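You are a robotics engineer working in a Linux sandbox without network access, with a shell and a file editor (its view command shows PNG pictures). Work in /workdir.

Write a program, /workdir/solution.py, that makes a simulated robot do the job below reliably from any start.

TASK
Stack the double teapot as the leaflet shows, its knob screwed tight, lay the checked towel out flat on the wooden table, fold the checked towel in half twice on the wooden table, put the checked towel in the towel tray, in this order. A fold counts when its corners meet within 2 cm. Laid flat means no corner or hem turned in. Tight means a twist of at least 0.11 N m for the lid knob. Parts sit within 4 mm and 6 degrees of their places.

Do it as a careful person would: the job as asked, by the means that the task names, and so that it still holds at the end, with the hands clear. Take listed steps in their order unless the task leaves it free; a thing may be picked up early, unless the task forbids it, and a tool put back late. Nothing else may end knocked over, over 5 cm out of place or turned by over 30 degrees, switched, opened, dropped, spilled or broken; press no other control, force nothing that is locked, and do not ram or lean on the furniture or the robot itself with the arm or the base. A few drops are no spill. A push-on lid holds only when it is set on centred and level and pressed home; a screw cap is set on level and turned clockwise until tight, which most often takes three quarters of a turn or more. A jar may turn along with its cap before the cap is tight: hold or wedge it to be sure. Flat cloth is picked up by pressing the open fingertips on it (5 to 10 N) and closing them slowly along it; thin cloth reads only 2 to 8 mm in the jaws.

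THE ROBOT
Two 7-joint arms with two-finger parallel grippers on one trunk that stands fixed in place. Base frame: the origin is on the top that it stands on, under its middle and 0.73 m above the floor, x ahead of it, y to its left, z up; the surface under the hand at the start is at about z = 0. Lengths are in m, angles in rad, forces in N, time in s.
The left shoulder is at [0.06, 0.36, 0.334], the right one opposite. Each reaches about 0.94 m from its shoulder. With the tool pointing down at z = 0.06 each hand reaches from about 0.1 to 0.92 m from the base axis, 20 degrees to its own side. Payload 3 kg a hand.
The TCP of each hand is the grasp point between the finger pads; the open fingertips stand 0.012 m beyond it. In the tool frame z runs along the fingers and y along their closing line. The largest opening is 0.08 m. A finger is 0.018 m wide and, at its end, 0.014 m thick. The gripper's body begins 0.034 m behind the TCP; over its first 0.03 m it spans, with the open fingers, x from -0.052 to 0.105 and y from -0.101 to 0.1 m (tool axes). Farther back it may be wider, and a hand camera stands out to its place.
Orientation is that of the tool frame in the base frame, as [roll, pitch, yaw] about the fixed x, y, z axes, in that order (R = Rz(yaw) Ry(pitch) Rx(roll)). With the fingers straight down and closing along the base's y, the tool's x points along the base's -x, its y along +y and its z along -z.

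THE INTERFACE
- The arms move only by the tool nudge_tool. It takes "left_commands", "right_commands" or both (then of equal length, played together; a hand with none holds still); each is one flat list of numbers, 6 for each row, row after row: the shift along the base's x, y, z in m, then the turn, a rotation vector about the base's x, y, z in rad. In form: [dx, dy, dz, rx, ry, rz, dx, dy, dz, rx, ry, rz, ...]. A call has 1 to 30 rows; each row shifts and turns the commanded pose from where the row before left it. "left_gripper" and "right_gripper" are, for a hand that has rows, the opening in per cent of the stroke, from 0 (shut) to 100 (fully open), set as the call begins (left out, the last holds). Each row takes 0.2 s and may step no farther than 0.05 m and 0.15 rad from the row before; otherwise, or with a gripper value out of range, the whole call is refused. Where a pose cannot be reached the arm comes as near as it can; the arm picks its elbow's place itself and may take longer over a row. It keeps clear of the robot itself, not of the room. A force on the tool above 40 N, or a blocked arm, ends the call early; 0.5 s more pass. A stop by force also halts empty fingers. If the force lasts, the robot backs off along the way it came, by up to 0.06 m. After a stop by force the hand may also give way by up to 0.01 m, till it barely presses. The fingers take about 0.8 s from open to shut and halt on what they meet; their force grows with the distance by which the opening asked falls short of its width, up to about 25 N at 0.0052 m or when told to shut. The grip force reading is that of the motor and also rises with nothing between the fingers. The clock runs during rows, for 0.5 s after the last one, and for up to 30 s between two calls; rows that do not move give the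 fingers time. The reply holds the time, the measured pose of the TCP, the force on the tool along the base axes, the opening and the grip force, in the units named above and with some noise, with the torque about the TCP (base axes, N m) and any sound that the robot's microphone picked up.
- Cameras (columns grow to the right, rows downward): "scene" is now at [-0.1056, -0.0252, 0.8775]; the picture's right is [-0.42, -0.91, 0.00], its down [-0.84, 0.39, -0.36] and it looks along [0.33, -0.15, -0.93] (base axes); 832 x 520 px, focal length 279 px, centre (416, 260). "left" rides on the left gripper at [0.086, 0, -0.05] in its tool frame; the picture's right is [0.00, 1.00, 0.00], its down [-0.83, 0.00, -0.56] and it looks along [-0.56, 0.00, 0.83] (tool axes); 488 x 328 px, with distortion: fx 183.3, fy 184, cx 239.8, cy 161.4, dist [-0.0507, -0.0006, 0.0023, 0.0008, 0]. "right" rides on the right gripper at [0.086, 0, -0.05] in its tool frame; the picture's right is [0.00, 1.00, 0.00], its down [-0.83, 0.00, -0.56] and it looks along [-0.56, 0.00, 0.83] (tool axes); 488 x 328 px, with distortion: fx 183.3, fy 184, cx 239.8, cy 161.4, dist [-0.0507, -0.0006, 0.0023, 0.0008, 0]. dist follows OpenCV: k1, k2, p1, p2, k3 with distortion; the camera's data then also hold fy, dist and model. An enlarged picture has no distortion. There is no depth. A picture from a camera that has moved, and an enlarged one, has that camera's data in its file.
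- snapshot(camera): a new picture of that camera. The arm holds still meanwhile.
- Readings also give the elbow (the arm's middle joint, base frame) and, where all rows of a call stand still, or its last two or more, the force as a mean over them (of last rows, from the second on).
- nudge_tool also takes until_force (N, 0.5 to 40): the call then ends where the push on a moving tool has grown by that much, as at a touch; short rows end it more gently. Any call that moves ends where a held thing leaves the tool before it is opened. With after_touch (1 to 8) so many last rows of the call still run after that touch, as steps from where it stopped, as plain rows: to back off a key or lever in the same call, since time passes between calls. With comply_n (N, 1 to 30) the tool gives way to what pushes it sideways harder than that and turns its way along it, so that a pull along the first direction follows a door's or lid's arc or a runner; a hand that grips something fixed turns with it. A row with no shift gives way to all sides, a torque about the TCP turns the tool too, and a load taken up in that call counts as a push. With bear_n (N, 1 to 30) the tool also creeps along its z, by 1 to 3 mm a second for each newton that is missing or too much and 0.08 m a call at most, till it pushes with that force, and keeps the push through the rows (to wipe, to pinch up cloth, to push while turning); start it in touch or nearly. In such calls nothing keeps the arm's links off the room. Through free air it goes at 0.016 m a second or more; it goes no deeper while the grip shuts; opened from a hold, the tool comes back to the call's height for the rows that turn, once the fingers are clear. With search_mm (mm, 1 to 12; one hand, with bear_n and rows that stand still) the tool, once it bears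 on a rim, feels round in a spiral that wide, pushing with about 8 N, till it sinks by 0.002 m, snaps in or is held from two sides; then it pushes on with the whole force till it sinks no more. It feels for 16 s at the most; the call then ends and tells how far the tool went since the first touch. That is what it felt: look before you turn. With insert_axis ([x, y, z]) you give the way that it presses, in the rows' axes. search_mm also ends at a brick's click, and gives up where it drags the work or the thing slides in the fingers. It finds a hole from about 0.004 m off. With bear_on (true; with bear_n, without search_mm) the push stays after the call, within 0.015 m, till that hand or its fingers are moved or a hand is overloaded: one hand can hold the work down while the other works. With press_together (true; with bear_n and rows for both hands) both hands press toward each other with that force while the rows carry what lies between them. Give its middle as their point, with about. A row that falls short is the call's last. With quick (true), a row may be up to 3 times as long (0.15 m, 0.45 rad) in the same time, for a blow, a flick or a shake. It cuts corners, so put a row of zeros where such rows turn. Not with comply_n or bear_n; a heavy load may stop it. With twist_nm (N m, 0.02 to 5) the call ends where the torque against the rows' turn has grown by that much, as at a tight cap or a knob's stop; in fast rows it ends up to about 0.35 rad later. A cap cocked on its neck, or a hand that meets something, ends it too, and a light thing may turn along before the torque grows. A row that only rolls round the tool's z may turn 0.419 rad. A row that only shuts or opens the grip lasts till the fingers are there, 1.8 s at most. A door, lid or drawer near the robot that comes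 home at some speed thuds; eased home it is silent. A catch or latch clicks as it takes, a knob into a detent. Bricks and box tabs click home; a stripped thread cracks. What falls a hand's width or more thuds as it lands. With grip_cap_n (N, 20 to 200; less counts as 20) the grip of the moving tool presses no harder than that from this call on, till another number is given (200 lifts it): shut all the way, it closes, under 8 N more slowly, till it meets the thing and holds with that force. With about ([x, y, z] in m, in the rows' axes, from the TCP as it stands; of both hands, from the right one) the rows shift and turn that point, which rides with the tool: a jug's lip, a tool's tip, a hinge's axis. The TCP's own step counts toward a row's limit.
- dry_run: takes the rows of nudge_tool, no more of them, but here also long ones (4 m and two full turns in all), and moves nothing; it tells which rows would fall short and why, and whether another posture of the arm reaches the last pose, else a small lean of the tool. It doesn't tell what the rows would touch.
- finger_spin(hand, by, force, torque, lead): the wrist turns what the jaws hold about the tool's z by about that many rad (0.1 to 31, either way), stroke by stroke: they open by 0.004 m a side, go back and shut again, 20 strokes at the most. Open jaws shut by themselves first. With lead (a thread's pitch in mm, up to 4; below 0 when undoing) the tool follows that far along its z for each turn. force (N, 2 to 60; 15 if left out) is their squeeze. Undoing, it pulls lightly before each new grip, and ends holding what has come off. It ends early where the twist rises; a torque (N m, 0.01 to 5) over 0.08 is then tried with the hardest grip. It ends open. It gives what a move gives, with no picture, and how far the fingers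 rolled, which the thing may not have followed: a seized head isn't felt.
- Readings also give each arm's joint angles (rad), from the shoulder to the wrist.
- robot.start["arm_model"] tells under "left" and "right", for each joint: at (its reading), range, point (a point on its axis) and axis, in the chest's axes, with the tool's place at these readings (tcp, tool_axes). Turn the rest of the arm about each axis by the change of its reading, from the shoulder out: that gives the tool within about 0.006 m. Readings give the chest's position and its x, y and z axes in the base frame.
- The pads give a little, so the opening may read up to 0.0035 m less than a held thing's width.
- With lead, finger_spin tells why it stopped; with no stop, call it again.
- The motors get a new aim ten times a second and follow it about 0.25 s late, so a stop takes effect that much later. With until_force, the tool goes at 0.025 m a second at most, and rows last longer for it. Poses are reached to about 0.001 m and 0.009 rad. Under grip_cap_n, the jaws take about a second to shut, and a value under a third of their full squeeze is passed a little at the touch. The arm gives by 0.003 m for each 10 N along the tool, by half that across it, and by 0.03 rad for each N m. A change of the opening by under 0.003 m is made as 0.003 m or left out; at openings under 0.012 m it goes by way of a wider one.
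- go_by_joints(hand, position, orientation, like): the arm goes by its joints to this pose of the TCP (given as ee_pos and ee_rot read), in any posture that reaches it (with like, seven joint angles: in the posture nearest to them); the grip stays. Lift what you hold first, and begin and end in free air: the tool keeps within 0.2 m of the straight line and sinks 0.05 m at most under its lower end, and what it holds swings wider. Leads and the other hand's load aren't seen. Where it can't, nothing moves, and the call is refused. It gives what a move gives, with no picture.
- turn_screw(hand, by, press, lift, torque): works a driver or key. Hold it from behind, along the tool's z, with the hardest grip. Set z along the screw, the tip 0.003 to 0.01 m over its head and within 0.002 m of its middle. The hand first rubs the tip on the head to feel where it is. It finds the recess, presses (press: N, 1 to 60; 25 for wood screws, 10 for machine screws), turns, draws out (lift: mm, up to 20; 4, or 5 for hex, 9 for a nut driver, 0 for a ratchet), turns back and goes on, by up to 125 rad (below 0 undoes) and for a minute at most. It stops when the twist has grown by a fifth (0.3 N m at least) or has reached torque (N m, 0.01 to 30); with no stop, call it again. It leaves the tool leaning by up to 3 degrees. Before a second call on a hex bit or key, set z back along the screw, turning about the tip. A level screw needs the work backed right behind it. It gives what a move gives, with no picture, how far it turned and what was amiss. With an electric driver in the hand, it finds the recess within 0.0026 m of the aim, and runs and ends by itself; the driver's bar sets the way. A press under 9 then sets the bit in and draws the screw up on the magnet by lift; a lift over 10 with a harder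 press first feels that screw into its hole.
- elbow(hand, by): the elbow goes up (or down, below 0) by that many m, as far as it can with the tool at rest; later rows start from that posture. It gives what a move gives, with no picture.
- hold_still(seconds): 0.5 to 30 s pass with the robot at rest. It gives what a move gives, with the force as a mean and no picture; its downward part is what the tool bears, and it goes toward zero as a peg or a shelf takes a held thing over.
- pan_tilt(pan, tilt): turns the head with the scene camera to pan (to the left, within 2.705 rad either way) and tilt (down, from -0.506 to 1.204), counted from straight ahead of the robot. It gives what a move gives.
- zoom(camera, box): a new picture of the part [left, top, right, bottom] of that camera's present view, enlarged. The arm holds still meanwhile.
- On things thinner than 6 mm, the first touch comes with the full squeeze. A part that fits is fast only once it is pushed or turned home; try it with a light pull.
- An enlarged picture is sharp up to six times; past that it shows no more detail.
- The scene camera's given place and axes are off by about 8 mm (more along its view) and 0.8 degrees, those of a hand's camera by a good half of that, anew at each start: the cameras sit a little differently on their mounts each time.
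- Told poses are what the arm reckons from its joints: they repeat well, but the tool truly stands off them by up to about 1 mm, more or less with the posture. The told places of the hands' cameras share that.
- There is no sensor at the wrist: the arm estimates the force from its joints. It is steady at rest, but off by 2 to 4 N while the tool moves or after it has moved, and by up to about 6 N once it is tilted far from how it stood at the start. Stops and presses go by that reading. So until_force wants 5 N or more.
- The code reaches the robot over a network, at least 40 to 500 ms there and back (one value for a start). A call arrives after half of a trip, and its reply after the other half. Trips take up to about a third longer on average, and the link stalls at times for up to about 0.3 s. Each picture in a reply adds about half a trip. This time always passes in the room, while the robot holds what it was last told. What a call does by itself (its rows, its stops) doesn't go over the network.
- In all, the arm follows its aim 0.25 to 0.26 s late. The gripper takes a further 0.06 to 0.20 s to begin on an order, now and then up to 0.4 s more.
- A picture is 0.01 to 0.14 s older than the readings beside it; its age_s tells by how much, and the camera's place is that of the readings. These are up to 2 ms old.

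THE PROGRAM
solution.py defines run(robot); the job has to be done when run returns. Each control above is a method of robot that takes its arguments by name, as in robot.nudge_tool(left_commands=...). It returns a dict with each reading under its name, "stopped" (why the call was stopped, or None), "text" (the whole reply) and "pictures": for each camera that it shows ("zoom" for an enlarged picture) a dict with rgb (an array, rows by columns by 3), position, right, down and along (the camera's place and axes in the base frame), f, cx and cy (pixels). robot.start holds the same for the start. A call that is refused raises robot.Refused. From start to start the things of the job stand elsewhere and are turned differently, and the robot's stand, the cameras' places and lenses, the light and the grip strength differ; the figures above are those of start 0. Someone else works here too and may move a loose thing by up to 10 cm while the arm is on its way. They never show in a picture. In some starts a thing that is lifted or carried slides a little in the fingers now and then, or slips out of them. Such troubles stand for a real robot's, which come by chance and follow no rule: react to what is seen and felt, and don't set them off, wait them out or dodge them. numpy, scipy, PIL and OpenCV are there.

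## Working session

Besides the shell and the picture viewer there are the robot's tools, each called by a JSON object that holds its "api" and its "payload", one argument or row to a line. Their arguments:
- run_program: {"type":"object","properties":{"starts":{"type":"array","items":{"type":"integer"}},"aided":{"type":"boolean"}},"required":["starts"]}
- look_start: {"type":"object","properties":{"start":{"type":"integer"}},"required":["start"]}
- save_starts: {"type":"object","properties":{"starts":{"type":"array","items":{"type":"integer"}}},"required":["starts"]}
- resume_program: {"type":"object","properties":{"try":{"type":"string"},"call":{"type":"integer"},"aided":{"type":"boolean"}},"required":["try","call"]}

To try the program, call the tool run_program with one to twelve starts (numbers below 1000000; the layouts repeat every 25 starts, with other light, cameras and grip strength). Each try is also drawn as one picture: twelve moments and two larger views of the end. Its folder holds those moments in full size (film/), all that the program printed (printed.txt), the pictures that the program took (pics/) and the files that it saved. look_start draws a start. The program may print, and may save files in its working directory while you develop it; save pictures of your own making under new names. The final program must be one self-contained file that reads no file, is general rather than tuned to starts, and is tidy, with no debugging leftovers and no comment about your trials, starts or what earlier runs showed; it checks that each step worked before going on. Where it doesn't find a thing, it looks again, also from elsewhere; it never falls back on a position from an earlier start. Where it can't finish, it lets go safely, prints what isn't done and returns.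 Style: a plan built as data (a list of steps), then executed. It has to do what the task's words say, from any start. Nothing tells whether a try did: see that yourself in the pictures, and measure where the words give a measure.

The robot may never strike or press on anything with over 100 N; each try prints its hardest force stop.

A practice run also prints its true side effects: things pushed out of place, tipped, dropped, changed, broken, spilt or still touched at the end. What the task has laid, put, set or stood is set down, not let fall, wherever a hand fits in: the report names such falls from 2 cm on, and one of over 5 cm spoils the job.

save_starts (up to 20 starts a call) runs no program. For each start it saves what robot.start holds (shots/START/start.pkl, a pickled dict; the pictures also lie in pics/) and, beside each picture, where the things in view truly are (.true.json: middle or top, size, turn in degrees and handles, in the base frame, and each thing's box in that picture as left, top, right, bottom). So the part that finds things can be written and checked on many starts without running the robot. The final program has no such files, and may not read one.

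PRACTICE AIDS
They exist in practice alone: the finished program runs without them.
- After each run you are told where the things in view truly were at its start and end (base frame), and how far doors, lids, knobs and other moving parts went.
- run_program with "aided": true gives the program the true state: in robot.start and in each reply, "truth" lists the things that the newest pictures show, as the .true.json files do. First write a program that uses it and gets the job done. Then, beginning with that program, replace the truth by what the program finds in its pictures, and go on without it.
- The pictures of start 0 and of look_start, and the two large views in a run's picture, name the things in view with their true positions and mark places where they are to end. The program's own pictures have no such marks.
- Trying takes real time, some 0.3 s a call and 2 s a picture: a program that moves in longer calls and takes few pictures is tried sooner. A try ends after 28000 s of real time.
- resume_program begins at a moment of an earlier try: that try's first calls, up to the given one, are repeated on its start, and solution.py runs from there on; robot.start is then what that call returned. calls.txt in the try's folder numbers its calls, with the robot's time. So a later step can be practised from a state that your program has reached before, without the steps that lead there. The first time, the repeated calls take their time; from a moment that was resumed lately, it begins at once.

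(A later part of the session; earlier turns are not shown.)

```bash
cd /workdir && cat src/l_cloth.py && cat src/k_outline.py
```

```text
# ---------------------------------------------------------------- handling cloth

TIPS, PINCH = 0.012, 0.05
CLOTH_GAP = 0.0012
SCOOP_TILT = rad(3)


def level(v):
    return unit(at_height(v, 0))


def leaning(direction, angle):
    return np.sin(angle) * direction - np.cos(angle) * UP


def grip_at(point, camera, lean=0.0):
    """The hand with its fingertips on a point of the table, its camera on the given side and its fingers leaning that way."""
    pointing = leaning(camera, lean)
    return Pose(at_height(point, 0.002) - TIPS * pointing, tool_rot(bearing(camera), pointing))


def workable(scene, arm, grip, points):
    poses = [grip, within_reach(arm, shifted(grip, UP * 0.05))]
    return arm.reaches(grip) and all(scene.room(arm, pose, PINCH, points) > 0.008 for pose in poses)


def persist(action, *arguments, **options):
    """Repeats a move that a jolt of force on the cloth has cut short."""
    for _ in range(2):
        try:
            return action(*arguments, **options)
        except Trouble:
            continue
    return action(*arguments, **options)


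def approach(scene, grips, gap=PINCH):
    """Brings the hands over their grips, and checks that the towel still lies there as it was seen."""
    for arm in sorted(grips, key=lambda arm: arm is scene.left):
        scene.travel(arm, within_reach(arm, shifted(grips[arm], UP * 0.05)), gap=gap)
    if not scene.outline.still_lies(scene.right, grips[scene.right].p):
        raise Trouble("the towel is no longer where it was")
    scene.rig.follow({arm: [shifted(grip, UP * 0.025)] for arm, grip in grips.items()})


def press_on(arm, grip, layers=1):
    """Lowers the fingertips till they bear on the cloth."""
    def lower(force):
        drop = arm.pose.p[2] - grip.p[2] + 0.007
        arm.nudge(-UP * drop, int(drop / 0.003) + 1, until_force=force)

    for force in (5, 6, 7):
        persist(lower, force)
        if arm.pose.p[2] < grip.p[2] + 0.002 + 0.002 * layers:
            return
    raise Trouble("the fingers met something above the towel")


def pinch(scene, grips, layers=1, depth=0.001):
    """Presses the open fingertips on the cloth, closes them all at once and checks that each hand has some."""
    for arm, grip in grips.items():
        press_on(arm, grip, layers)
    persist(scene.rig.play, {arm: [np.r_[-UP * depth, 0, 0, 0]] for arm in grips})
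    note(grips)
    persist(scene.rig.play, {arm: [np.zeros(6)] for arm in grips}, gap=0)
    scene.rig.play({arm: [np.r_[UP * 0.006, 0, 0, 0]] * 2 for arm in grips})
    check_held(grips)


def scoop_grip(edge, outward, camera, lean=0.0):
    """The hand with one fingertip on the layers and the other, a little lower, on the table just outside their edge."""
    pointing = unit(-UP - SCOOP_TILT * outward + np.tan(lean) * camera)
    height = (PINCH / 2 + 0.014) * SCOOP_TILT + 0.009 * abs(lean)
    return Pose(at_height(edge - (PINCH / 2 - 0.008) * outward, height) - TIPS * pointing, tool_rot(bearing(camera), pointing))


def scoop(scene, grips, outward, steps=5):
    """Pins the layers with the inner finger while the outer one sweeps their edge up against it."""
    for arm, grip in grips.items():
        press_on(arm, grip, 2)
    persist(scene.rig.play, {arm: [np.r_[-0.001 * UP, 0, 0, 0]] for arm in grips})
    note(grips)
    row = np.r_[-(outward + 0.7 * SCOOP_TILT * UP) * PINCH / (4 * steps), 0, 0, 0]
    for gap in np.linspace(PINCH, 0, steps + 1)[1:]:
        persist(scene.rig.play, {arm: [row] * 2 for arm in grips}, gap=gap)
    persist(scene.rig.play, {arm: [np.zeros(6)] for arm in grips})
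    scene.rig.play({arm: [np.r_[UP * 0.006, 0, 0, 0]] * 2 for arm in grips})


def check_held(arms):
    if any(arm.gap < CLOTH_GAP for arm in arms):
        raise Trouble("the towel is not between the fingers")


def let_lie(scene, arms, gap, by=0 * UP):
    """Opens the fingers and lifts them off the cloth."""
    scene.rig.play({arm: [np.r_[by / 2, 0, 0, 0]] * 2 + [np.zeros(6)] for arm in arms}, gap=gap)
    scene.rig.follow({arm: [within_reach(arm, shifted(arm.pose, UP * 0.07))] for arm in arms}, speed=0.1)


def slide(scene, arm, grip, goal, gap=PINCH):
    """Slides the uppermost cloth under the fingertips."""
    scene.travel(arm, shifted(grip, UP * 0.03), gap=gap)
    press_on(arm, grip, 2)
    persist(arm.go, Pose(at_height(goal.p, arm.pose.p[2] - 0.0005), goal.R), speed=0.04)
    arm.go(within_reach(arm, shifted(arm.pose, UP * 0.04)), speed=0.1)


class Hold:
    """The hands that hold the towel, moved as one; way is the level direction in which they will lay it down."""

    def __init__(self, scene, arms, way=None, slack=0.0):
        self.rig, self.middle = scene.rig, np.mean([arm.pose.p for arm in arms], axis=0)
        self.way = np.cross(UP, level(arms[1].pose.p - arms[0].pose.p)) if way is None else way
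        frame = inverse(self.frame(self.middle, self.way, 0))
        self.hands = {arm: compose(frame, shifted(arm.pose, slack / 2 * unit(self.middle - arm.pose.p))) for arm in arms}

    @staticmethod
    def frame(middle, way, lean):
        return Pose(middle, turned(bearing(way)) @ turn([0, rad(lean), 0]))

    def poses(self, middle, way, lean=0):
        """The hands' poses; with a lean, in degrees, their fingers trail behind."""
        return {arm: compose(self.frame(middle, way, lean), own) for arm, own in self.hands.items()}

    def reaches(self, *stop):
        return all(arm.reaches(pose) for arm, pose in self.poses(*stop).items())

    def move(self, *stops, speed=0.12):
        poses = [self.poses(*stop) for stop in stops]
        self.rig.follow({arm: [each[arm] for each in poses] for arm in self.hands}, speed=speed)
        check_held(self.hands)

    def drape(self, end, way, length, leans=(0, 0), drag=0.015, speed=0.08):
        """Lets the hanging cloth touch down, drags its lower end so that it trails, and lays it out behind the hands."""
        top = at_height(end - (length + drag) * way, length + 0.02)
        lean = next((lean for lean in range(leans[0], 70, 10) if self.reaches(top, way, lean)), leans[0])
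        self.move((top, way, lean))
        self.move((top + (drag + 0.03) * way - 0.05 * UP, way, lean), (end - 0.02 * way + UP * 0.015, way, leans[1]), speed=speed)
        self.move((end, way, leans[1]), speed=0.05)


# ---------------------------------------------------------------- seeing the towel

LONG, SHORT = 0.392, 0.292
STEP = 0.002


class Outline:
    """The towel's border, anticlockwise in even steps, as far as a view shows it."""

    def __init__(self, view, middle, reach, cell=0.0015, height=0.003):
        axis = np.arange(-reach, reach, cell)
        points = at_height(middle, height) + np.stack(np.meshgrid(axis, axis, [0.0]), -1)[:, :, 0]
        checks = grown(view.paint("check", points), -0.002 / cell)
        mask = view.paint("cloth", points) & grown(checks, 0.03 / cell)
        for cells in (-1, 3, -2):
            mask = grown(mask, cells * round(0.0015 / cell))
        mask = largest(mask)
        if mask.sum() * cell ** 2 < 0.001:
            raise Trouble("the towel is not in view")
        border = max(cv2.findContours(mask.astype(np.uint8), cv2.RETR_EXTERNAL, cv2.CHAIN_APPROX_NONE)[0], key=len)[::-1, 0]
        line = gaussian_filter1d(points[border[:, 1], border[:, 0]] * [1, 1, 0], 0.002 / cell, axis=0, mode="wrap")
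        run = np.r_[0, np.cumsum(norm(np.diff(line, axis=0)))]
        picks = np.searchsorted(run, np.arange(0, run[-1], STEP))
        clear = grown(np.pad(view.sees(points)[1:-1, 1:-1], 1), -0.005 / cell)
        self.points, self.seen = line[picks], clear[border[picks, 1], border[picks, 0]]
        self.area, self.middle = cv2.contourArea(border) * cell ** 2, points[mask].mean(0) * [1, 1, 0]

    def between(self, first, last):
        return np.roll(self.points, -first, 0)[:(last - first) % len(self.points)]

    def tip(self, index):
        """The corner near a point of the border: where the lines of its two legs cross."""
        legs = [self.points[(index + side * np.arange(4, 20)) % len(self.points)] for side in (1, -1)]
        (a, u), (b, v) = [(leg.mean(0), unit(leg[8:].mean(0) - leg[:8].mean(0))) for leg in legs]
        crossing = np.cross(u, v)[2]
        return a + u * np.cross(b - a, v)[2] / crossing if crossing > 0.5 else self.points[index]

    def farthest(self, direction):
        return int(np.where(self.seen, self.points @ direction, -np.inf).argmax())

    def corners(self):
        """Where the border turns sharply outward."""
        ahead, behind = (unit(np.roll(self.points, -side * 18, 0) - self.points) for side in (1, -1))
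        angles = np.arctan2(np.cross(ahead, behind)[:, 2], (ahead * behind).sum(1)) % (2 * np.pi)
        return np.flatnonzero((angles == minimum_filter1d(angles, 36, mode="wrap")) & (angles < rad(118)) & self.seen)

    def corner_near(self, point):
        tips = [self.tip(index) for index in self.corners()]
        if not tips or norm(tips - point).min() > 0.04:
            raise Trouble("a corner of the towel is not where it should be")
        return tips[norm(tips - point).argmin()]

    def hems(self):
        """The short sides that lie stretched out, smoothest first, each as its two corners in clockwise order."""
        found = []
        for first, last in itertools.permutations(self.corners(), 2):
            ends, points = np.array([self.tip(last), self.tip(first)]), self.between(first, last)
            roughness = np.cross(unit(ends[1] - ends[0]), points - ends[0])[:, 2].std()
            if abs(norm(ends[1] - ends[0]) - SHORT) < 0.025 and roughness < 0.006:
                found.append((roughness + 0.2 * abs(norm(ends[1] - ends[0]) - SHORT), ends))
        return [ends for _, ends in sorted(found, key=lambda hem: hem[0])]

    def quadrangle(self, along):
        """The four corners, anticlockwise from the one that lies back along the direction and to its right."""
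        angle = rad(cv2.minAreaRect(self.points[:, :2].astype(np.float32))[2])
        angle = bearing(along) + wrap(4 * (angle - bearing(along))) / 4
        return np.array([self.tip(self.farthest(heading(angle + rad(45 + 90 * i)))) for i in (2, 3, 0, 1)])

    def misfit(self, corners):
        """How far the border is from the figure with these corners, and the corners from the border."""
        sides = np.min([segment_distance(self.points, a, b) for a, b in zip(corners, np.roll(corners, 1, 0))], axis=0)
        return max(sides.max(), cKDTree(self.points).query(corners)[0].max())

    def still_lies(self, arm, point):
        """Whether the arm's camera shows cloth and bare table round the point where the outline has them."""
        spots = at_height(point, 0.003) + sheet([-0.07, -0.07, 0], [0.14, 0, 0], [0, 0.14, 0], 0.005)
        view, border = look(arm, spots), self.points[:, :2].astype(np.float32)
        spots = spots[view.sees(spots)]
        depths = np.array([cv2.pointPolygonTest(border, spot[:2].tolist(), True) for spot in spots])
        bare = view.paint("wood", spots)
        return (bare & (depths > 0.008)).sum() + (view.paint("check", spots) & (depths < -0.022)).sum() < 10


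def sides_of(corners):
    """The lengths of a quadrangle's sides, from its first corner on."""
    return norm(np.roll(corners, -1, 0) - corners)


def corner_in_view(arm, near):
    """A corner of the towel that lies on the table, as the arm's camera sees it from where it is."""
    spots = at_height(near, 0.003) + sheet([-0.06, -0.06, 0], [0.12, 0, 0], [0, 0.12, 0], 0.01)
    return Outline(look(arm, spots), near, 0.07).corner_near(near)


def see_towel(scene, reach=0.25):
    """The towel's whole outline from above; also looks for it where it is not expected."""
    table = scene.table
    scene.travel(scene.left, PARKED, gap=STROKE)
    places = [scene.towel + a * table.along + b * table.out for a, b in ((0, 0), (-0.2, 0), (0.1, -0.15))]
    for height in (0.24 + reach / 2, 0.46, 0.46, 0.46):
        scene.travel(scene.right, overhead(scene, scene.towel, height), gap=STROKE)
        view = look_at_patch(scene, scene.towel, reach, reach)
        try:
            outline = Outline(view, scene.towel, 1.4 * reach)
        except Trouble:
            places.append(places.pop(0))
            scene.towel, reach = places[0], 0.35
            continue
        scene.towel, reach = outline.middle, max(reach, 0.3)
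        if outline.seen.all():
            return outline
    raise Trouble("the towel is not wholly in view")
```

```bash
cd /workdir && cat src/a_geom.py src/b_arm.py src/c_view.py
```

```text
import itertools
from collections import namedtuple

import cv2
import numpy as np
from scipy.ndimage import gaussian_filter1d, minimum_filter1d
from scipy.optimize import least_squares
from scipy.spatial import cKDTree
from scipy.spatial.transform import Rotation

# ---------------------------------------------------------------- geometry

UP = np.array([0.0, 0.0, 1.0])
Pose = namedtuple("Pose", "p R")
rad = np.radians


class Trouble(Exception):
    """A step did not work out and may be tried again."""


def norm(v):
    return np.linalg.norm(v, axis=-1)


def unit(v):
    v = np.asarray(v, float)
    return v / np.maximum(norm(v), 1e-12)[..., None]


def wrap(angle):
    return (angle + np.pi) % (2 * np.pi) - np.pi


def heading(angle):
    angle = np.asarray(angle, float)
    return np.stack([np.cos(angle), np.sin(angle), 0 * angle], -1)


def bearing(v):
    return np.arctan2(v[..., 1], v[..., 0])


def at_height(p, z):
    return np.array([p[0], p[1], z])


def turn(rotvec):
    return Rotation.from_rotvec(rotvec).as_matrix()


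def turned(angle):
    return turn(UP * angle)


def rotvec(R):
    return Rotation.from_matrix(R).as_rotvec()


def angle_between(a, b):
    return np.arctan2(norm(np.cross(a, b)), np.dot(a, b))


def swing(a, b):
    """The least rotation that takes direction a to direction b."""
    return turn(unit(np.cross(a, b)) * angle_between(a, b))


def tool_rot(yaw, pointing=-UP):
    """Tool axes with the camera side toward yaw, leaned so that the fingers point as given."""
    c, s = np.cos(yaw), np.sin(yaw)
    return swing(-UP, pointing) @ np.array([[c, s, 0], [s, -c, 0], [0, 0, -1.0]])


def tool_yaw(R):
    return bearing(swing(R[:, 2], -UP) @ R[:, 0])


def compose(a, b):
    return Pose(a.p + a.R @ b.p, a.R @ b.R)


def inverse(a):
    return Pose(-a.R.T @ a.p, a.R.T)


def shifted(pose, by):
    return Pose(pose.p + by, pose.R)


def about(pose, pivot, R):
    """The pose turned about a point, with both the point and the turn given in its own frame."""
    return compose(pose, Pose(pivot - R @ pivot, R))


def carry(pose, points):
    return pose.p + np.asarray(points) @ pose.R.T


# ---------------------------------------------------------------- arms

UPPER_ARM, FOREARM, WRIST_BACK, WRIST_SIDE = 0.3266, 0.3928, 0.207, 0.088
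STROKE = 0.08


class Rig:
    """The robot with its latest readings."""

    def __init__(self, robot):
        self.robot = robot
        self.state = dict(robot.start)
        self.left, self.right = Arm(self, "left", rad(135)), Arm(self, "right", rad(225))

    def call(self, control, **arguments):
        reply = getattr(self.robot, control)(**arguments)
        self.state.update(reply)
        return reply

    def play(self, rows, gap=None, **options):
        """Plays rows, given by arm. Tells whether a stop that was asked for ended them."""
        count = len(next(iter(rows.values())))
        for part in np.array_split(np.arange(count), (count + 29) // 30):
            arguments = dict(options)
            for arm, own in rows.items():
                arguments[arm.name + "_commands"] = np.asarray(own, float)[part].ravel().tolist()
                if gap is not None:
                    arguments[arm.name + "_gripper"] = float(np.clip(100 * gap / STROKE, 0, 100))
            stopped = self.call("nudge_tool", **arguments)["stopped"]
            if stopped and ("as was asked" in stopped or "by the amount" in stopped):
                return True
            if stopped:
                raise Trouble(stopped)
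        return False

    def follow(self, paths, speed=0.22, **options):
        """Moves arms together through their poses, easing in and out at each."""
        rows = {arm: [] for arm in paths}
        last = {arm: arm.pose for arm in paths}
        for goals in zip(*paths.values()):
            legs = {arm: arm.leg(last[arm], goal) for arm, goal in zip(paths, goals)}
            for arm, own in paced(legs, speed).items():
                rows[arm] += own
            last = dict(zip(paths, goals))
        self.play(rows, **options)
        for arm, goal in last.items():
            if norm(arm.pose.p - goal.p) > 0.015:
                raise Trouble("the %s arm falls short" % arm.name)


def row_between(a, b):
    return np.r_[b.p - a.p, rotvec(b.R @ a.R.T)]


def paced(legs, speed):
    """Rows for legs (functions from 0..1 to poses) that start and end slowly."""
    effort = 0.0
    for leg in legs.values():
        poses = [leg(u) for u in np.linspace(0, 1, 9)]
        steps = np.array([row_between(a, b) for a, b in zip(poses, poses[1:])])
        effort = max(effort, 8 * norm(steps[:, :3]).max() / (0.2 * speed), 8 * norm(steps[:, 3:]).max() / 0.14)
    for count in itertools.count(1):
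        shares = np.minimum(0.5 * np.minimum(np.arange(1, count + 1), np.arange(count, 0, -1)), 1.0)
        if shares.sum() >= effort:
            break
    marks = np.r_[0, np.cumsum(shares) / shares.sum()]
    poses = {arm: [leg(u) for u in marks] for arm, leg in legs.items()}
    return {arm: [row_between(a, b) for a, b in zip(own, own[1:])] for arm, own in poses.items()}


class Arm:
    def __init__(self, rig, name, middle_yaw):
        self.rig, self.name, self.middle_yaw = rig, name, middle_yaw
        self.shoulder = np.array(rig.state["chest position"]) + rig.state["arm_model"][name]["point"][0]
        self.mount, self.wood, self.load = np.zeros(6), None, None

    def reading(self, key):
        return np.array(self.rig.state[self.name + "_" + key], float)

    @property
    def pose(self):
        return Pose(self.reading("ee_pos"), Rotation.from_euler("xyz", self.reading("ee_rot")).as_matrix())

    @property
    def gap(self):
        return float(self.reading("finger_gap"))

    def azimuth(self, p):
        return bearing(p - self.shoulder)

    def radius(self, p):
        return norm((p - self.shoulder)[:2])

    def roll(self, pose):
        """How far the last joint stands from the middle of its range."""
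        return wrap(tool_yaw(pose.R) - self.azimuth(pose.p) - self.middle_yaw)

    def joints(self, pose):
        """Elbow and wrist for a pose, and how far the wrist is from the shoulder."""
        outward = unit(np.cross(pose.R[:, 2], heading(self.azimuth(pose.p) - np.pi / 2))) * -1
        wrist = pose.p - WRIST_BACK * pose.R[:, 2] - WRIST_SIDE * outward
        span, along = norm(wrist - self.shoulder), unit(wrist - self.shoulder)
        run = min((UPPER_ARM ** 2 - FOREARM ** 2 + span ** 2) / (2 * span), UPPER_ARM)
        rise = np.sqrt(max(UPPER_ARM ** 2 - run ** 2, 0))
        return self.shoulder + run * along + rise * unit(UP - along[2] * along), wrist, span

    def strain(self, pose):
        """1 where the arm would be stretched too far, -1 where it would be cramped or its elbow swing far back, else 0."""
        elbow, _, span = self.joints(pose)
        return int(span > 0.712) - int(span < 0.215 or (elbow - self.shoulder) @ heading(self.azimuth(pose.p)) < -0.165)

    def reaches(self, pose):
        return not self.strain(pose) and abs(self.roll(pose)) < rad(152)

    def leg(self, a, b):
        """The way between two poses: straight if short, else round the shoulder."""
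        start, sweep = self.azimuth(a.p), wrap(self.azimuth(b.p) - self.azimuth(a.p))
        yaw, spin = tool_yaw(a.R), sweep + self.roll(b) - self.roll(a)
        near = min(self.radius(a.p), self.radius(b.p))
        curved = self.radius((a.p + b.p) / 2) < min(near, 0.36) - 0.01

        def pose_at(u):
            p = a.p + u * (b.p - a.p)
            if curved:
                reach = self.radius(a.p) + u * (self.radius(b.p) - self.radius(a.p))
                p = at_height(self.shoulder + reach * heading(start + u * sweep), p[2])
            return Pose(p, tool_rot(yaw + u * spin, unit((1 - u) * a.R[:, 2] + u * b.R[:, 2])))

        return pose_at

    def go(self, *poses, **options):
        return self.rig.follow({self: poses}, **options)

    def nudge(self, by, count=1, spin=0.0, rest=0, **options):
        rows = [np.r_[np.asarray(by) / count, UP * spin / count]] * count + [np.zeros(6)] * rest
        return self.rig.play({self: rows}, **options)

    def set_gap(self, gap):
        self.nudge(0 * UP, gap=gap)
        return self.gap


# ---------------------------------------------------------------- cameras

HAND_CAMERA = Pose(np.array([0.086, 0.0, -0.05]), np.array([[0, -0.8275, -0.5615], [1, 0, 0], [0, -0.5615, 0.8275]]))
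DIRECTIONS = 8


def hand_pixels(tool, points):
    """Where points fall in the plain picture of a hand camera."""
    local = carry(inverse(compose(tool, HAND_CAMERA)), points)
    xy = local[:, :2] / np.maximum(local[:, 2:], 1e-3)
    return 183.6 * xy * (1 - 0.05 * np.minimum((xy ** 2).sum(1, keepdims=True), 3)) + [240, 162]


def sample(image, pixels, outside=0.0):
    """Interpolated values of an image at an array of pixel positions."""
    flat = pixels.reshape(-1, 2)
    padded = np.zeros(((len(flat) // 512 + 1) * 512, 2), np.float32)
    padded[:len(flat)] = np.clip(flat, -9, 9999)
    values = cv2.remap(image, padded.reshape(-1, 512, 2), None, cv2.INTER_LINEAR, borderValue=(outside,) * 4)
    return values.reshape((-1,) + image.shape[2:])[:len(flat)].reshape(pixels.shape[:-1] + image.shape[2:])


def disc(radius):
    return cv2.getStructuringElement(cv2.MORPH_ELLIPSE, (2 * int(radius) + 1,) * 2)


def hues(rgb):
    """Red and blue against green, as logarithms."""
    log = np.log(cv2.GaussianBlur(np.asarray(rgb, np.float32), (0, 0), 0.7) + 2)
    return log[..., ::2] - log[..., 1:2]


def wood_hue(rgb):
    """The hue of the table in this light: the commonest warm one."""
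    values = hues(rgb).reshape(-1, 2)
    wood = np.array([0.24, -0.4])
    for reach in (0.25, 0.15, 0.08, 0.08):
        wood = np.median(np.vstack([values[norm(values - wood) < reach], wood]), axis=0)
    return wood


def colour_classes(rgb, wood):
    red, blue = np.moveaxis(hues(rgb) - wood, -1, 0)
    cool = blue > 0.16 - 0.15 * np.clip(red, -0.4, 0)
    grey = cool & (red > -0.42) & (red < 0.05)
    wooden = ~cool & (blue > -0.5) & (red > -0.2) & (red < 0.4)
    level = rgb.mean(2) / np.median(rgb.mean(2)[wooden] if wooden.any() else rgb)
    reddish = (red > 0.2) & (blue > 0.15)
    white = np.median(blue[reddish]) if reddish.sum() > 30 else 0.37
    cloth = (blue > 0.6 * white) & (blue < white + 0.1 + 0.2 * np.maximum(red, 0)) & (red > -0.5 * white - 0.09) & (level > 0.2)
    cloth |= (red > 0.2) & (blue > 0.22 * white) & (blue < white + 0.3) & (level > 0.15)
    classes = dict(wood=wooden, cool=cool, grey=grey, dark=grey & (level < 0.85), light=grey & (level > 0.6), blue=cool & (red < -0.42),
                   yellow=(blue <= -0.5) & (red < 0.18), cloth=cloth, check=cloth & (blue > 0.8 * white) & (red > 0.13 - 0.5 * white))
    return {name: mask.astype(np.float32) for name, mask in classes.items()}


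class View:
    """An enlarged picture with its camera, corrected by the measured error of the camera's mount."""

    def __init__(self, picture, mount, wood):
        self.told = Pose(np.array(picture["position"]), Rotation.from_matrix(
            np.column_stack([picture[key] for key in ("right", "down", "along")])).as_matrix())
        self.f, self.centre = picture["f"], np.array([picture["cx"], picture["cy"]]) - 0.5
        self.rgb = cv2.GaussianBlur(np.asarray(picture["rgb"], np.float32), (0, 0), 0.9)
        self.clear = np.zeros(self.rgb.shape[:2], np.float32)
        self.clear[3:-3, 3:-3] = 1
        level = cv2.GaussianBlur(self.rgb.mean(2), (0, 0), 3)[..., None] + 0.2 * np.median(self.rgb) + 3
        self.slopes = [cv2.Sobel(self.rgb, -1, *order, scale=0.125) / level for order in ((1, 0), (0, 1))]
        self.colours, self.spreads = colour_classes(self.rgb, wood), {}
        self.remount(mount)

    def remount(self, mount):
        self.camera = compose(self.told, Pose(mount[:3], turn(mount[3:])))
        return self

    def project(self, points):
        local = (points - self.camera.p) @ self.camera.R
        return self.f * local[..., :2] / np.maximum(local[..., 2:], 1e-3) + self.centre

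    def scale(self, point):
        """Pixels to the metre at a point."""
        return self.f / max((point - self.camera.p) @ self.camera.R[:, 2], 1e-3)

    def on_plane(self, pixels, z):
        rays = np.concatenate([(pixels - self.centre) / self.f, np.ones(pixels.shape[:-1] + (1,))], -1) @ self.camera.R.T
        return self.camera.p + rays * (z - self.camera.p[2]) / np.minimum(rays[..., 2:], -1e-3)

    def sees(self, points):
        return sample(self.clear, self.project(points)) > 0.5

    def hide(self, points, margin=2):
        """Leaves out the part of the picture that a convex body covers."""
        hull = cv2.convexHull(np.clip(self.project(points), -9999, 9999).round().astype(np.int32))
        cv2.fillConvexPoly(self.clear, hull, 0)
        cv2.polylines(self.clear, [hull], True, 0, 2 * margin)

    def paint(self, colour, points):
        """At which of the points a colour shows."""
        return sample(self.colours[colour] * self.clear, self.project(points)) > 0.5

    def edge(self, dx, dy, normals):
        """From 0 to 1: how clearly slopes make an edge across the normals."""
        across = ((dx * normals[..., :1] + dy * normals[..., 1:]) ** 2).mean(-1)
        total = (dx ** 2 + dy ** 2).mean(-1) + 1e-9
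        return (across / total) ** 4 * across / (across + 0.035 ** 2), np.sqrt(across)

    def spread(self, reach):
        """For each direction, the clearest edge within reach of each pixel."""
        if reach not in self.spreads:
            normals = heading(np.arange(DIRECTIONS) * np.pi / DIRECTIONS)[:, :2].astype(np.float32)
            self.spreads[reach] = np.array([cv2.dilate(self.edge(*self.slopes, n)[0], disc(reach)) for n in normals])
        return self.spreads[reach]

    def match(self, pixels, normals, reach):
        """For points of a contour: the edge that each belongs to, and how clear that is."""
        steps = np.linspace(-reach - 1, reach + 1, 2 * int(reach + 1) * 2 + 1)
        probes = pixels[:, None] + steps[:, None] * normals[:, None]
        clarity, height = self.edge(*(sample(s, probes) for s in self.slopes), normals[:, None])
        before, here, after = height[:, :-2], height[:, 1:-1], height[:, 2:]
        merit = clarity[:, 1:-1] * np.sqrt(here) * ((here >= before) & (here > after)) / (1 + 2 * (steps[1:-1] / reach) ** 2)
        best = np.arange(len(pixels)), merit.argmax(1)
        fine = 0.5 * (before - after)[best] / np.minimum((before + after - 2 * here)[best], -1e-9)
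        offset = steps[1:-1][best[1]] + np.clip(fine, -0.5, 0.5) * (steps[1] - steps[0])
        return pixels + offset[:, None] * normals, clarity[:, 1:-1][best] * (merit[best] > 0)


def hand_boxes(gap):
    """The hand as boxes (low and high corners) in the tool's frame; the fingers come first."""
    fingers = [((-wide, gap / 2, back), (wide, gap / 2 + thick, front))
               for wide, thick, back, front in ((0.009, 0.016, -0.01, 0.012), (0.011, 0.027, -0.034, -0.01))]
    fingers += [((low[0], -high[1], low[2]), (high[0], -low[1], high[2])) for low, high in fingers]
    return np.array(fingers + [((-0.027, -0.101, -0.11), (0.027, 0.101, -0.034)), ((-0.052, -0.02, -0.11), (0, 0.02, -0.034)),
                               ((0, -0.025, -0.11), (0.112, 0.025, -0.034)), ((-0.046, -0.046, -0.2), (0.046, 0.046, -0.11))])


def box(low, high):
    return np.array(list(itertools.product(*zip(low, high))))


def look(arm, points=None):
    """An enlarged picture of the points, or of all in sight, by the arm's camera."""
    pixels = np.array([[0, 0], [488, 328]]) if points is None else np.clip(hand_pixels(arm.pose, points), 0, [488, 328])
    middle, size = (pixels.min(0) + pixels.max(0)) / 2, np.ptp(pixels, axis=0)
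    half = np.array([244, 164]) * np.clip(max(size / [488, 328]), 1 / 6, 1)
    middle = np.clip(middle, half, [488, 328] - half)
    frame = [int(round(v)) for v in np.r_[middle - half, middle + half]]
    picture = arm.rig.call("zoom", camera=arm.name, box=frame)["pictures"]["zoom"]
    if arm.wood is None:
        arm.wood = wood_hue(picture["rgb"])
    view = View(picture, arm.mount, arm.wood)
    for low, high in hand_boxes(arm.gap)[:4]:
        view.hide(carry(arm.pose, box(low, high)), 4)
    return view
```

```bash
cd /workdir && cat src/g_scene.py src/h_survey.py src/z_plan.py
```

```text
# ---------------------------------------------------------------- what stands where, and ways round it

def box_distance(points, low, high):
    beyond = np.maximum(low - points, points - high)
    return norm(np.maximum(beyond, 0)) + np.minimum(beyond.max(-1), 0)


def segment_distance(points, a, b):
    share = np.clip((points - a) @ (b - a) / ((b - a) @ (b - a) + 1e-12), 0, 1)
    return norm(points - a - share[:, None] * (b - a))


def within_reach(arm, pose):
    """The pose, drawn toward the shoulder or pushed from it till the arm reaches it."""
    step = -0.008 * arm.strain(pose) * heading(arm.azimuth(pose.p))
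    for _ in range(40):
        if not arm.strain(pose):
            break
        pose = shifted(pose, step)
    return pose


class Scene:
    """The robot and all that it knows of the table."""

    def __init__(self, robot):
        self.rig = Rig(robot)
        self.left, self.right = self.arms = self.rig.left, self.rig.right
        self.table = self.board = self.leaflet = self.tray = self.towel = self.outline = None
        self.things, self.stacked = {}, [KETTLE]

    def obstacles(self, things=None, without=()):
        """Points on all that stands on the table."""
        things = self.things if things is None else things
        solids = [(pose, kind.solid) for kind, pose in things.items() if kind not in without]
        solids += [(self.leaflet, LEAFLET_SOLID), (self.tray, TRAY_RIM)]
        return np.vstack([-UP] + [carry(pose, points) for pose, points in solids if pose is not None])

    def off_board(self, points):
        """How far points are outside the board's outline."""
        if self.board is None:
            return np.ones(points.shape[:-1])
        return box_distance(carry(inverse(self.board), points)[..., :2], -BOARD_HALF, BOARD_HALF)

    def headroom(self, tool, gap):
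        """How far the fingers, and the rest of the hand, are above table and board."""
        corners = carry(tool, np.array([box(*corner) for corner in hand_boxes(gap)]))
        heights = (corners[..., 2] - BOARD_TOP * (self.off_board(corners) < 0.003)).min(1)
        return heights[:4].min(), heights[4:].min()

    def room(self, arm, tool, gap, points):
        """The least distance from the hand and the arm to the points."""
        elbow, wrist, _ = arm.joints(tool)
        knuckle = tool.p - WRIST_BACK * tool.R[:, 2]
        links = min(segment_distance(points, a, b).min() - radius
                    for a, b, radius in ((knuckle, wrist, 0.065), (wrist, elbow, 0.07), (elbow, arm.shoulder, 0.08)))
        local = carry(inverse(tool), points[norm(points - tool.p) < 0.25])
        hand = box_distance(local[:, None], *hand_boxes(gap).transpose(1, 0, 2)).min(initial=0.1)
        return min(links, hand, wrist[2] - 0.08, self.headroom(tool, gap)[1])

    def travel(self, arm, goal, **options):
        """Moves the arm to the goal by the lowest way that is clear, also for what it holds."""
        points, gap = self.obstacles(), max(arm.gap, options.get("gap", 0))
        tree, ways = cKDTree(points), []

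        def room(tool):
            held = 1.0 if arm.load is None else tree.query(carry(compose(tool, arm.load.pose), arm.load.kind.solid))[0].min()
            return min(held, self.room(arm, tool, gap, points))

        start = arm.pose
        ends = [(end.p, 0.7 * room(end) - 0.001) for end in (start, goal)]
        for height in (0, 0.12, 0.17, 0.22, 0.27, 0.32, 0.38):
            stops = [within_reach(arm, Pose(at_height(end.p, height), end.R)) for end in (start, goal) if height > end.p[2] + 0.01] + [goal]
            poses = [arm.leg(a, b)(u) for a, b in zip([start] + stops, stops)
                     for u in np.linspace(0, 1, 3 + int(norm(b.p - a.p) / 0.02 + abs(arm.roll(b) - arm.roll(a)) / 0.2))]
            slack = min(room(pose) - min([0.02] + [least + 0.15 * norm(pose.p - p) for p, least in ends]) for pose in poses)
            ways.append((slack, stops))
            if slack >= 0:
                break
        slack, stops = best(ways)[0]
        if slack < -0.012:
            raise Trouble("no clear way for the %s arm" % arm.name)
        arm.go(*stops, **options)


# ---------------------------------------------------------------- looking for the things

PARTS = [TEAPOT, LID, STRAINER, KNOB, COLLAR]
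SURE = 0.33
PARKED = Pose(np.array([0.46, 0.36, 0.38]), tool_rot(np.pi))
# Poses from which the kettle's rim shows how the camera sits: yaw from the arm's direction, height, shift in the tool's x and y.
RIM_VIEWS = [(225, 0.29, -0.06, 0), (320, 0.21, -0.02, 0.03), (225, 0.17, 0, -0.02), (115, 0.21, -0.01, 0.03)]


def overhead(scene, point, height=0.44):
    """A pose of the right hand from which its camera looks nearly straight down on the point."""
    out = scene.table.out
    return within_reach(scene.right, Pose(at_height(point - 0.03 * out, height), tool_rot(scene.table.facing + np.pi, unit(-UP - 0.2 * out))))


def look_at_patch(scene, middle, along=0.185, out=0.125):
    return look(scene.right, at_height(middle, 0) + box([-along, -out, 0], [along, out, 0]) @ [scene.table.along, scene.table.out, UP])


def hide_thing(views, kind, pose):
    for view, hull in itertools.product(views, kind.hulls):
        view.hide(carry(pose, hull))


def spot_kettle(scene):
    """A wide view of the table, and about where the kettle is in it."""
    arm = scene.right
    for azimuth in rad([15, -15, 45]):
        lookout = Pose(at_height(arm.shoulder + 0.5 * heading(azimuth), 0.47), tool_rot(azimuth + rad(190), unit(-UP - 0.2 * heading(azimuth))))
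        scene.rig.follow({hand: [within_reach(hand, Pose(at_height(hand.pose.p, max(hand.pose.p[2], 0.38)), hand.pose.R)), goal]
                          for hand, goal in ((arm, lookout), (scene.left, PARKED))}, gap=STROKE)
        view = look(arm)
        scene.table = Table([view])
        spots = candidates(KETTLE, [view], scene.table.spots(arm.shoulder, 0.9, 2), 1)
        if spots:
            return view, spots[0]
    raise Trouble("the kettle is not in view")


def calibrate(scene):
    """Measures the kettle's place and the error of the camera's mount from views of the kettle's rim."""
    arm, kettle, rim = scene.right, scene.things[KETTLE], KETTLE.edges[:2]
    views, poses = [], []
    for yaw, height, x, y in RIM_VIEWS:
        R = tool_rot(arm.azimuth(kettle.p) + rad(yaw))
        scene.travel(arm, within_reach(arm, Pose(at_height(kettle.p, height) + R @ [x, y, 0], R)))
        views.append(look(arm, ball(kettle.p + UP * KETTLE.height, 0.062)))
        poses.append(fit(KETTLE, [shifted(kettle, UP * z) for z in (-0.008, 0, 0.008)], views[-1:], 0.016, 0.003, LEVEL)[1])

    def errors(x, found, size):
        pose = shifted(kettle, np.r_[x[6:], 0])
        return np.concatenate([robust_misfit(pose, view.remount(x[:6]), f, size) for view, f in zip(views, found)] + [x[:3] / 0.004, x[3:6] / 0.008])

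    x = np.r_[arm.mount, 0, 0]
    for size in (3.0, 0.8, 0.6):
        found = [matches(rim, pose, view, 0.0008) for pose, view in zip(poses, views)]
        x = least_squares(errors, x, args=(found, size), x_scale=0.001).x
        errors(x, found, size)
        poses = [shifted(kettle, np.r_[x[6:], 0])] * len(views)
    if min(quality(rim, poses[0], [view]) for view in views) < 0.45:
        raise Trouble("the views of the kettle do not agree")
    arm.mount, scene.things[KETTLE] = x[:6], poses[0]


def survey(scene):
    """Finds the table's edge, the board, the leaflet, the tray, the kettle and the loose parts."""
    arm = scene.right
    scene.things.clear()
    wide, spot = spot_kettle(scene)
    out, along = scene.table.out, scene.table.along
    middle = spot + 0.05 * along + 0.07 * out
    arm.go(overhead(scene, middle))
    whole = look_at_patch(scene, middle, 0.4, 0.26)
    tiles = [look_at_patch(scene, middle + 0.17 * i * along + 0.11 * j * out) for i in (-1, 1) for j in (-1, 1)]
    found = detect(KETTLE, [whole], scene.table.spots(middle, 0.4))
    if not found or found[0][0] < SURE:
        raise Trouble("the kettle is not in view")
    kettle = found[0][1]
    scene.things[KETTLE] = Pose(at_height(kettle.p + UP * 0.1 @ kettle.R.T, BOARD_TOP), np.eye(3))
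    spots = scene.table.spots(kettle.p, 0.55, 2)
    score, leaflet = find_leaflet([wide, whole], spots[(spots - kettle.p) @ out < -0.08], scene.table.facing)
    scene.leaflet = leaflet if score > 0.7 else None
    calibrate(scene)
    for view in [wide, whole] + tiles:
        view.remount(arm.mount)
    scene.table, scene.tray = Table([wide, whole]), find_tray([wide])
    scene.board = find_board([whole], scene.things[KETTLE], scene.table.facing)
    scene.things[KETTLE] = with_limbs(KETTLE, scene.things[KETTLE], tiles)[1]
    hide_thing(tiles, KETTLE, scene.things[KETTLE])
    for kind in PARTS:
        found = detect(kind, tiles, scene.table.spots(middle, 0.5))
        if found and found[0][0] > 0.4:
            scene.things[kind] = with_limbs(kind, found[0][1], tiles)[1] if kind.limbs else found[0][1]
            hide_thing(tiles, kind, scene.things[kind])
    for kind in PARTS:
        if kind not in scene.things:
            seek(scene, kind, middle, tiles)


def close_views(scene, kind, pose):
    """Two pictures of a thing from close by, taken where nothing hides it."""
    arm, middle = scene.right, carry(pose, kind.centre)
    points, options = scene.obstacles(without=[kind]), []
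    above = points[points[:, 2] > middle[2]].tolist() + [-UP]
    for yaw, rise in itertools.product(rad(np.arange(0, 360, 20)), (0.1, 0.15)):
        R = tool_rot(yaw)
        pair = [within_reach(arm, Pose(middle + R @ [-0.02, side, -rise - kind.height / 2], R)) for side in (-0.045, 0.045)]
        if not all(arm.reaches(tool) and hand_pixels(tool, middle[None])[0, 1] < 195 for tool in pair):
            continue
        room = min(scene.room(arm, tool, STROKE, points) for tool in pair)
        sight = min(segment_distance(np.array(above), middle, carry(tool, HAND_CAMERA.p)).min() for tool in pair) - kind.radius
        if room > 0.012:
            options.append((60 * min(sight, 0.005) - 0.3 * abs(arm.roll(pair[0]) - arm.roll(arm.pose)) - 6 * rise, pair))
    if not options:
        raise Trouble("no place from which to look at the " + kind.name)
    views = []
    for tool in sorted(best(options)[0][1], key=lambda tool: norm(tool.p - arm.pose.p)):
        scene.travel(arm, tool, gap=STROKE)
        views.append(look(arm, ball(middle, norm(kind.solid - kind.centre).max() + 0.015)))
    return views


def inspect(scene, kind, pose):
    """Measures a thing that should be near the pose; tells whether it is there."""
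    views = close_views(scene, kind, pose)
    middle = carry(pose, kind.centre)
    guesses = [kind.resting(middle, axis) for axis in kind.axes]
    if middle[2] > 0.09:
        guesses = [shifted(guess, middle - carry(guess, kind.centre)) for guess in guesses]
    score, pose = fit(kind, guesses, views, 0.012, thorough=True)
    if score > SURE:
        scene.things[kind] = with_limbs(kind, pose, views)[1] if kind.limbs else pose
    else:
        scene.things.pop(kind, None)
    return score > SURE


def seek(scene, kind, near, views=()):
    """Looks for a loose part, first near a point and then from other places over the table."""
    scene.things.pop(kind, None)
    out, along, kettle = scene.table.out, scene.table.along, scene.things[KETTLE].p
    places = [near, near + 0.12 * along] + [kettle + a * along + b * out for a, b in ((0.2, 0.12), (-0.15, 0.12), (0.2, -0.1), (-0.15, -0.1), (-0.45, 0))]
    for place in [None] * bool(views) + places:
        if place is not None:
            scene.travel(scene.right, overhead(scene, place, 0.36), gap=STROKE)
            views = [look_at_patch(scene, place, 0.21, 0.15)]
            for other, pose in scene.things.items():
                hide_thing(views, other, pose)
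        for score, pose in detect(kind, views, scene.table.spots(near, 0.9))[:2]:
            if score > 0.15 and inspect(scene, kind, pose):
                return
    raise Trouble("the %s is nowhere to be seen" % kind.name)


def locate(scene, kind):
    """The pose of a loose part as it is now."""
    last = scene.things.get(kind)
    if last is None or not inspect(scene, kind, last):
        seek(scene, kind, (last or scene.things[KETTLE]).p)
    return scene.things[kind]


# ---------------------------------------------------------------- the plan

Step = namedtuple("Step", "name action arguments tries")
PLAN = [
    Step("find the things", survey, (), 3),
    Step("move parts that would be hard to reach", clear_the_way, (), 4),
    Step("set the teapot on the kettle", stack, (TEAPOT,), 5),
    Step("put the strainer in the teapot", stack, (STRAINER,), 5),
    Step("put the lid on the strainer", stack, (LID,), 5),
    Step("put the collar on the stud", stack, (COLLAR,), 5),
    Step("put the knob on the stud", stack, (KNOB,), 5),
    Step("screw the knob tight", screw_knob, (), 2),
]


def back_off(scene):
    """Draws the hands up from whatever went wrong; empty fingers open first."""
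    for arm in (scene.right, scene.left):
        if arm.pose.p[2] < 0.3:
            if not holds(arm):
                arm.set_gap(min(arm.gap + 0.015, STROKE))
            arm.go(within_reach(arm, shifted(arm.pose, -0.04 * arm.pose.R[:, 2])), speed=0.1)


def let_go(scene):
    """Sets down what is still held."""
    if holds(scene.right):
        kind = scene.right.load.kind
        set_down(scene, [goal for place in free_places(scene, kind, scene.things) for goal in spun(place)])


def succeeds(scene, name, action, *arguments):
    try:
        action(scene, *arguments)
    except (Trouble, scene.rig.robot.Refused) as trouble:
        print("%s: %s" % (name, trouble))
        return False
    return True


def carry_out(scene, step):
    for _ in range(step.tries):
        if succeeds(scene, step.name, step.action, *step.arguments):
            return True
        succeeds(scene, "back off", back_off)
    return False


def run(robot):
    scene = Scene(robot)
    for index, step in enumerate(PLAN):
        if not carry_out(scene, step):
            succeeds(scene, "let go", let_go)
            print("Not done: " + "; ".join(later.name for later in PLAN[index:]))
            return
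    print("The job is done.")
```

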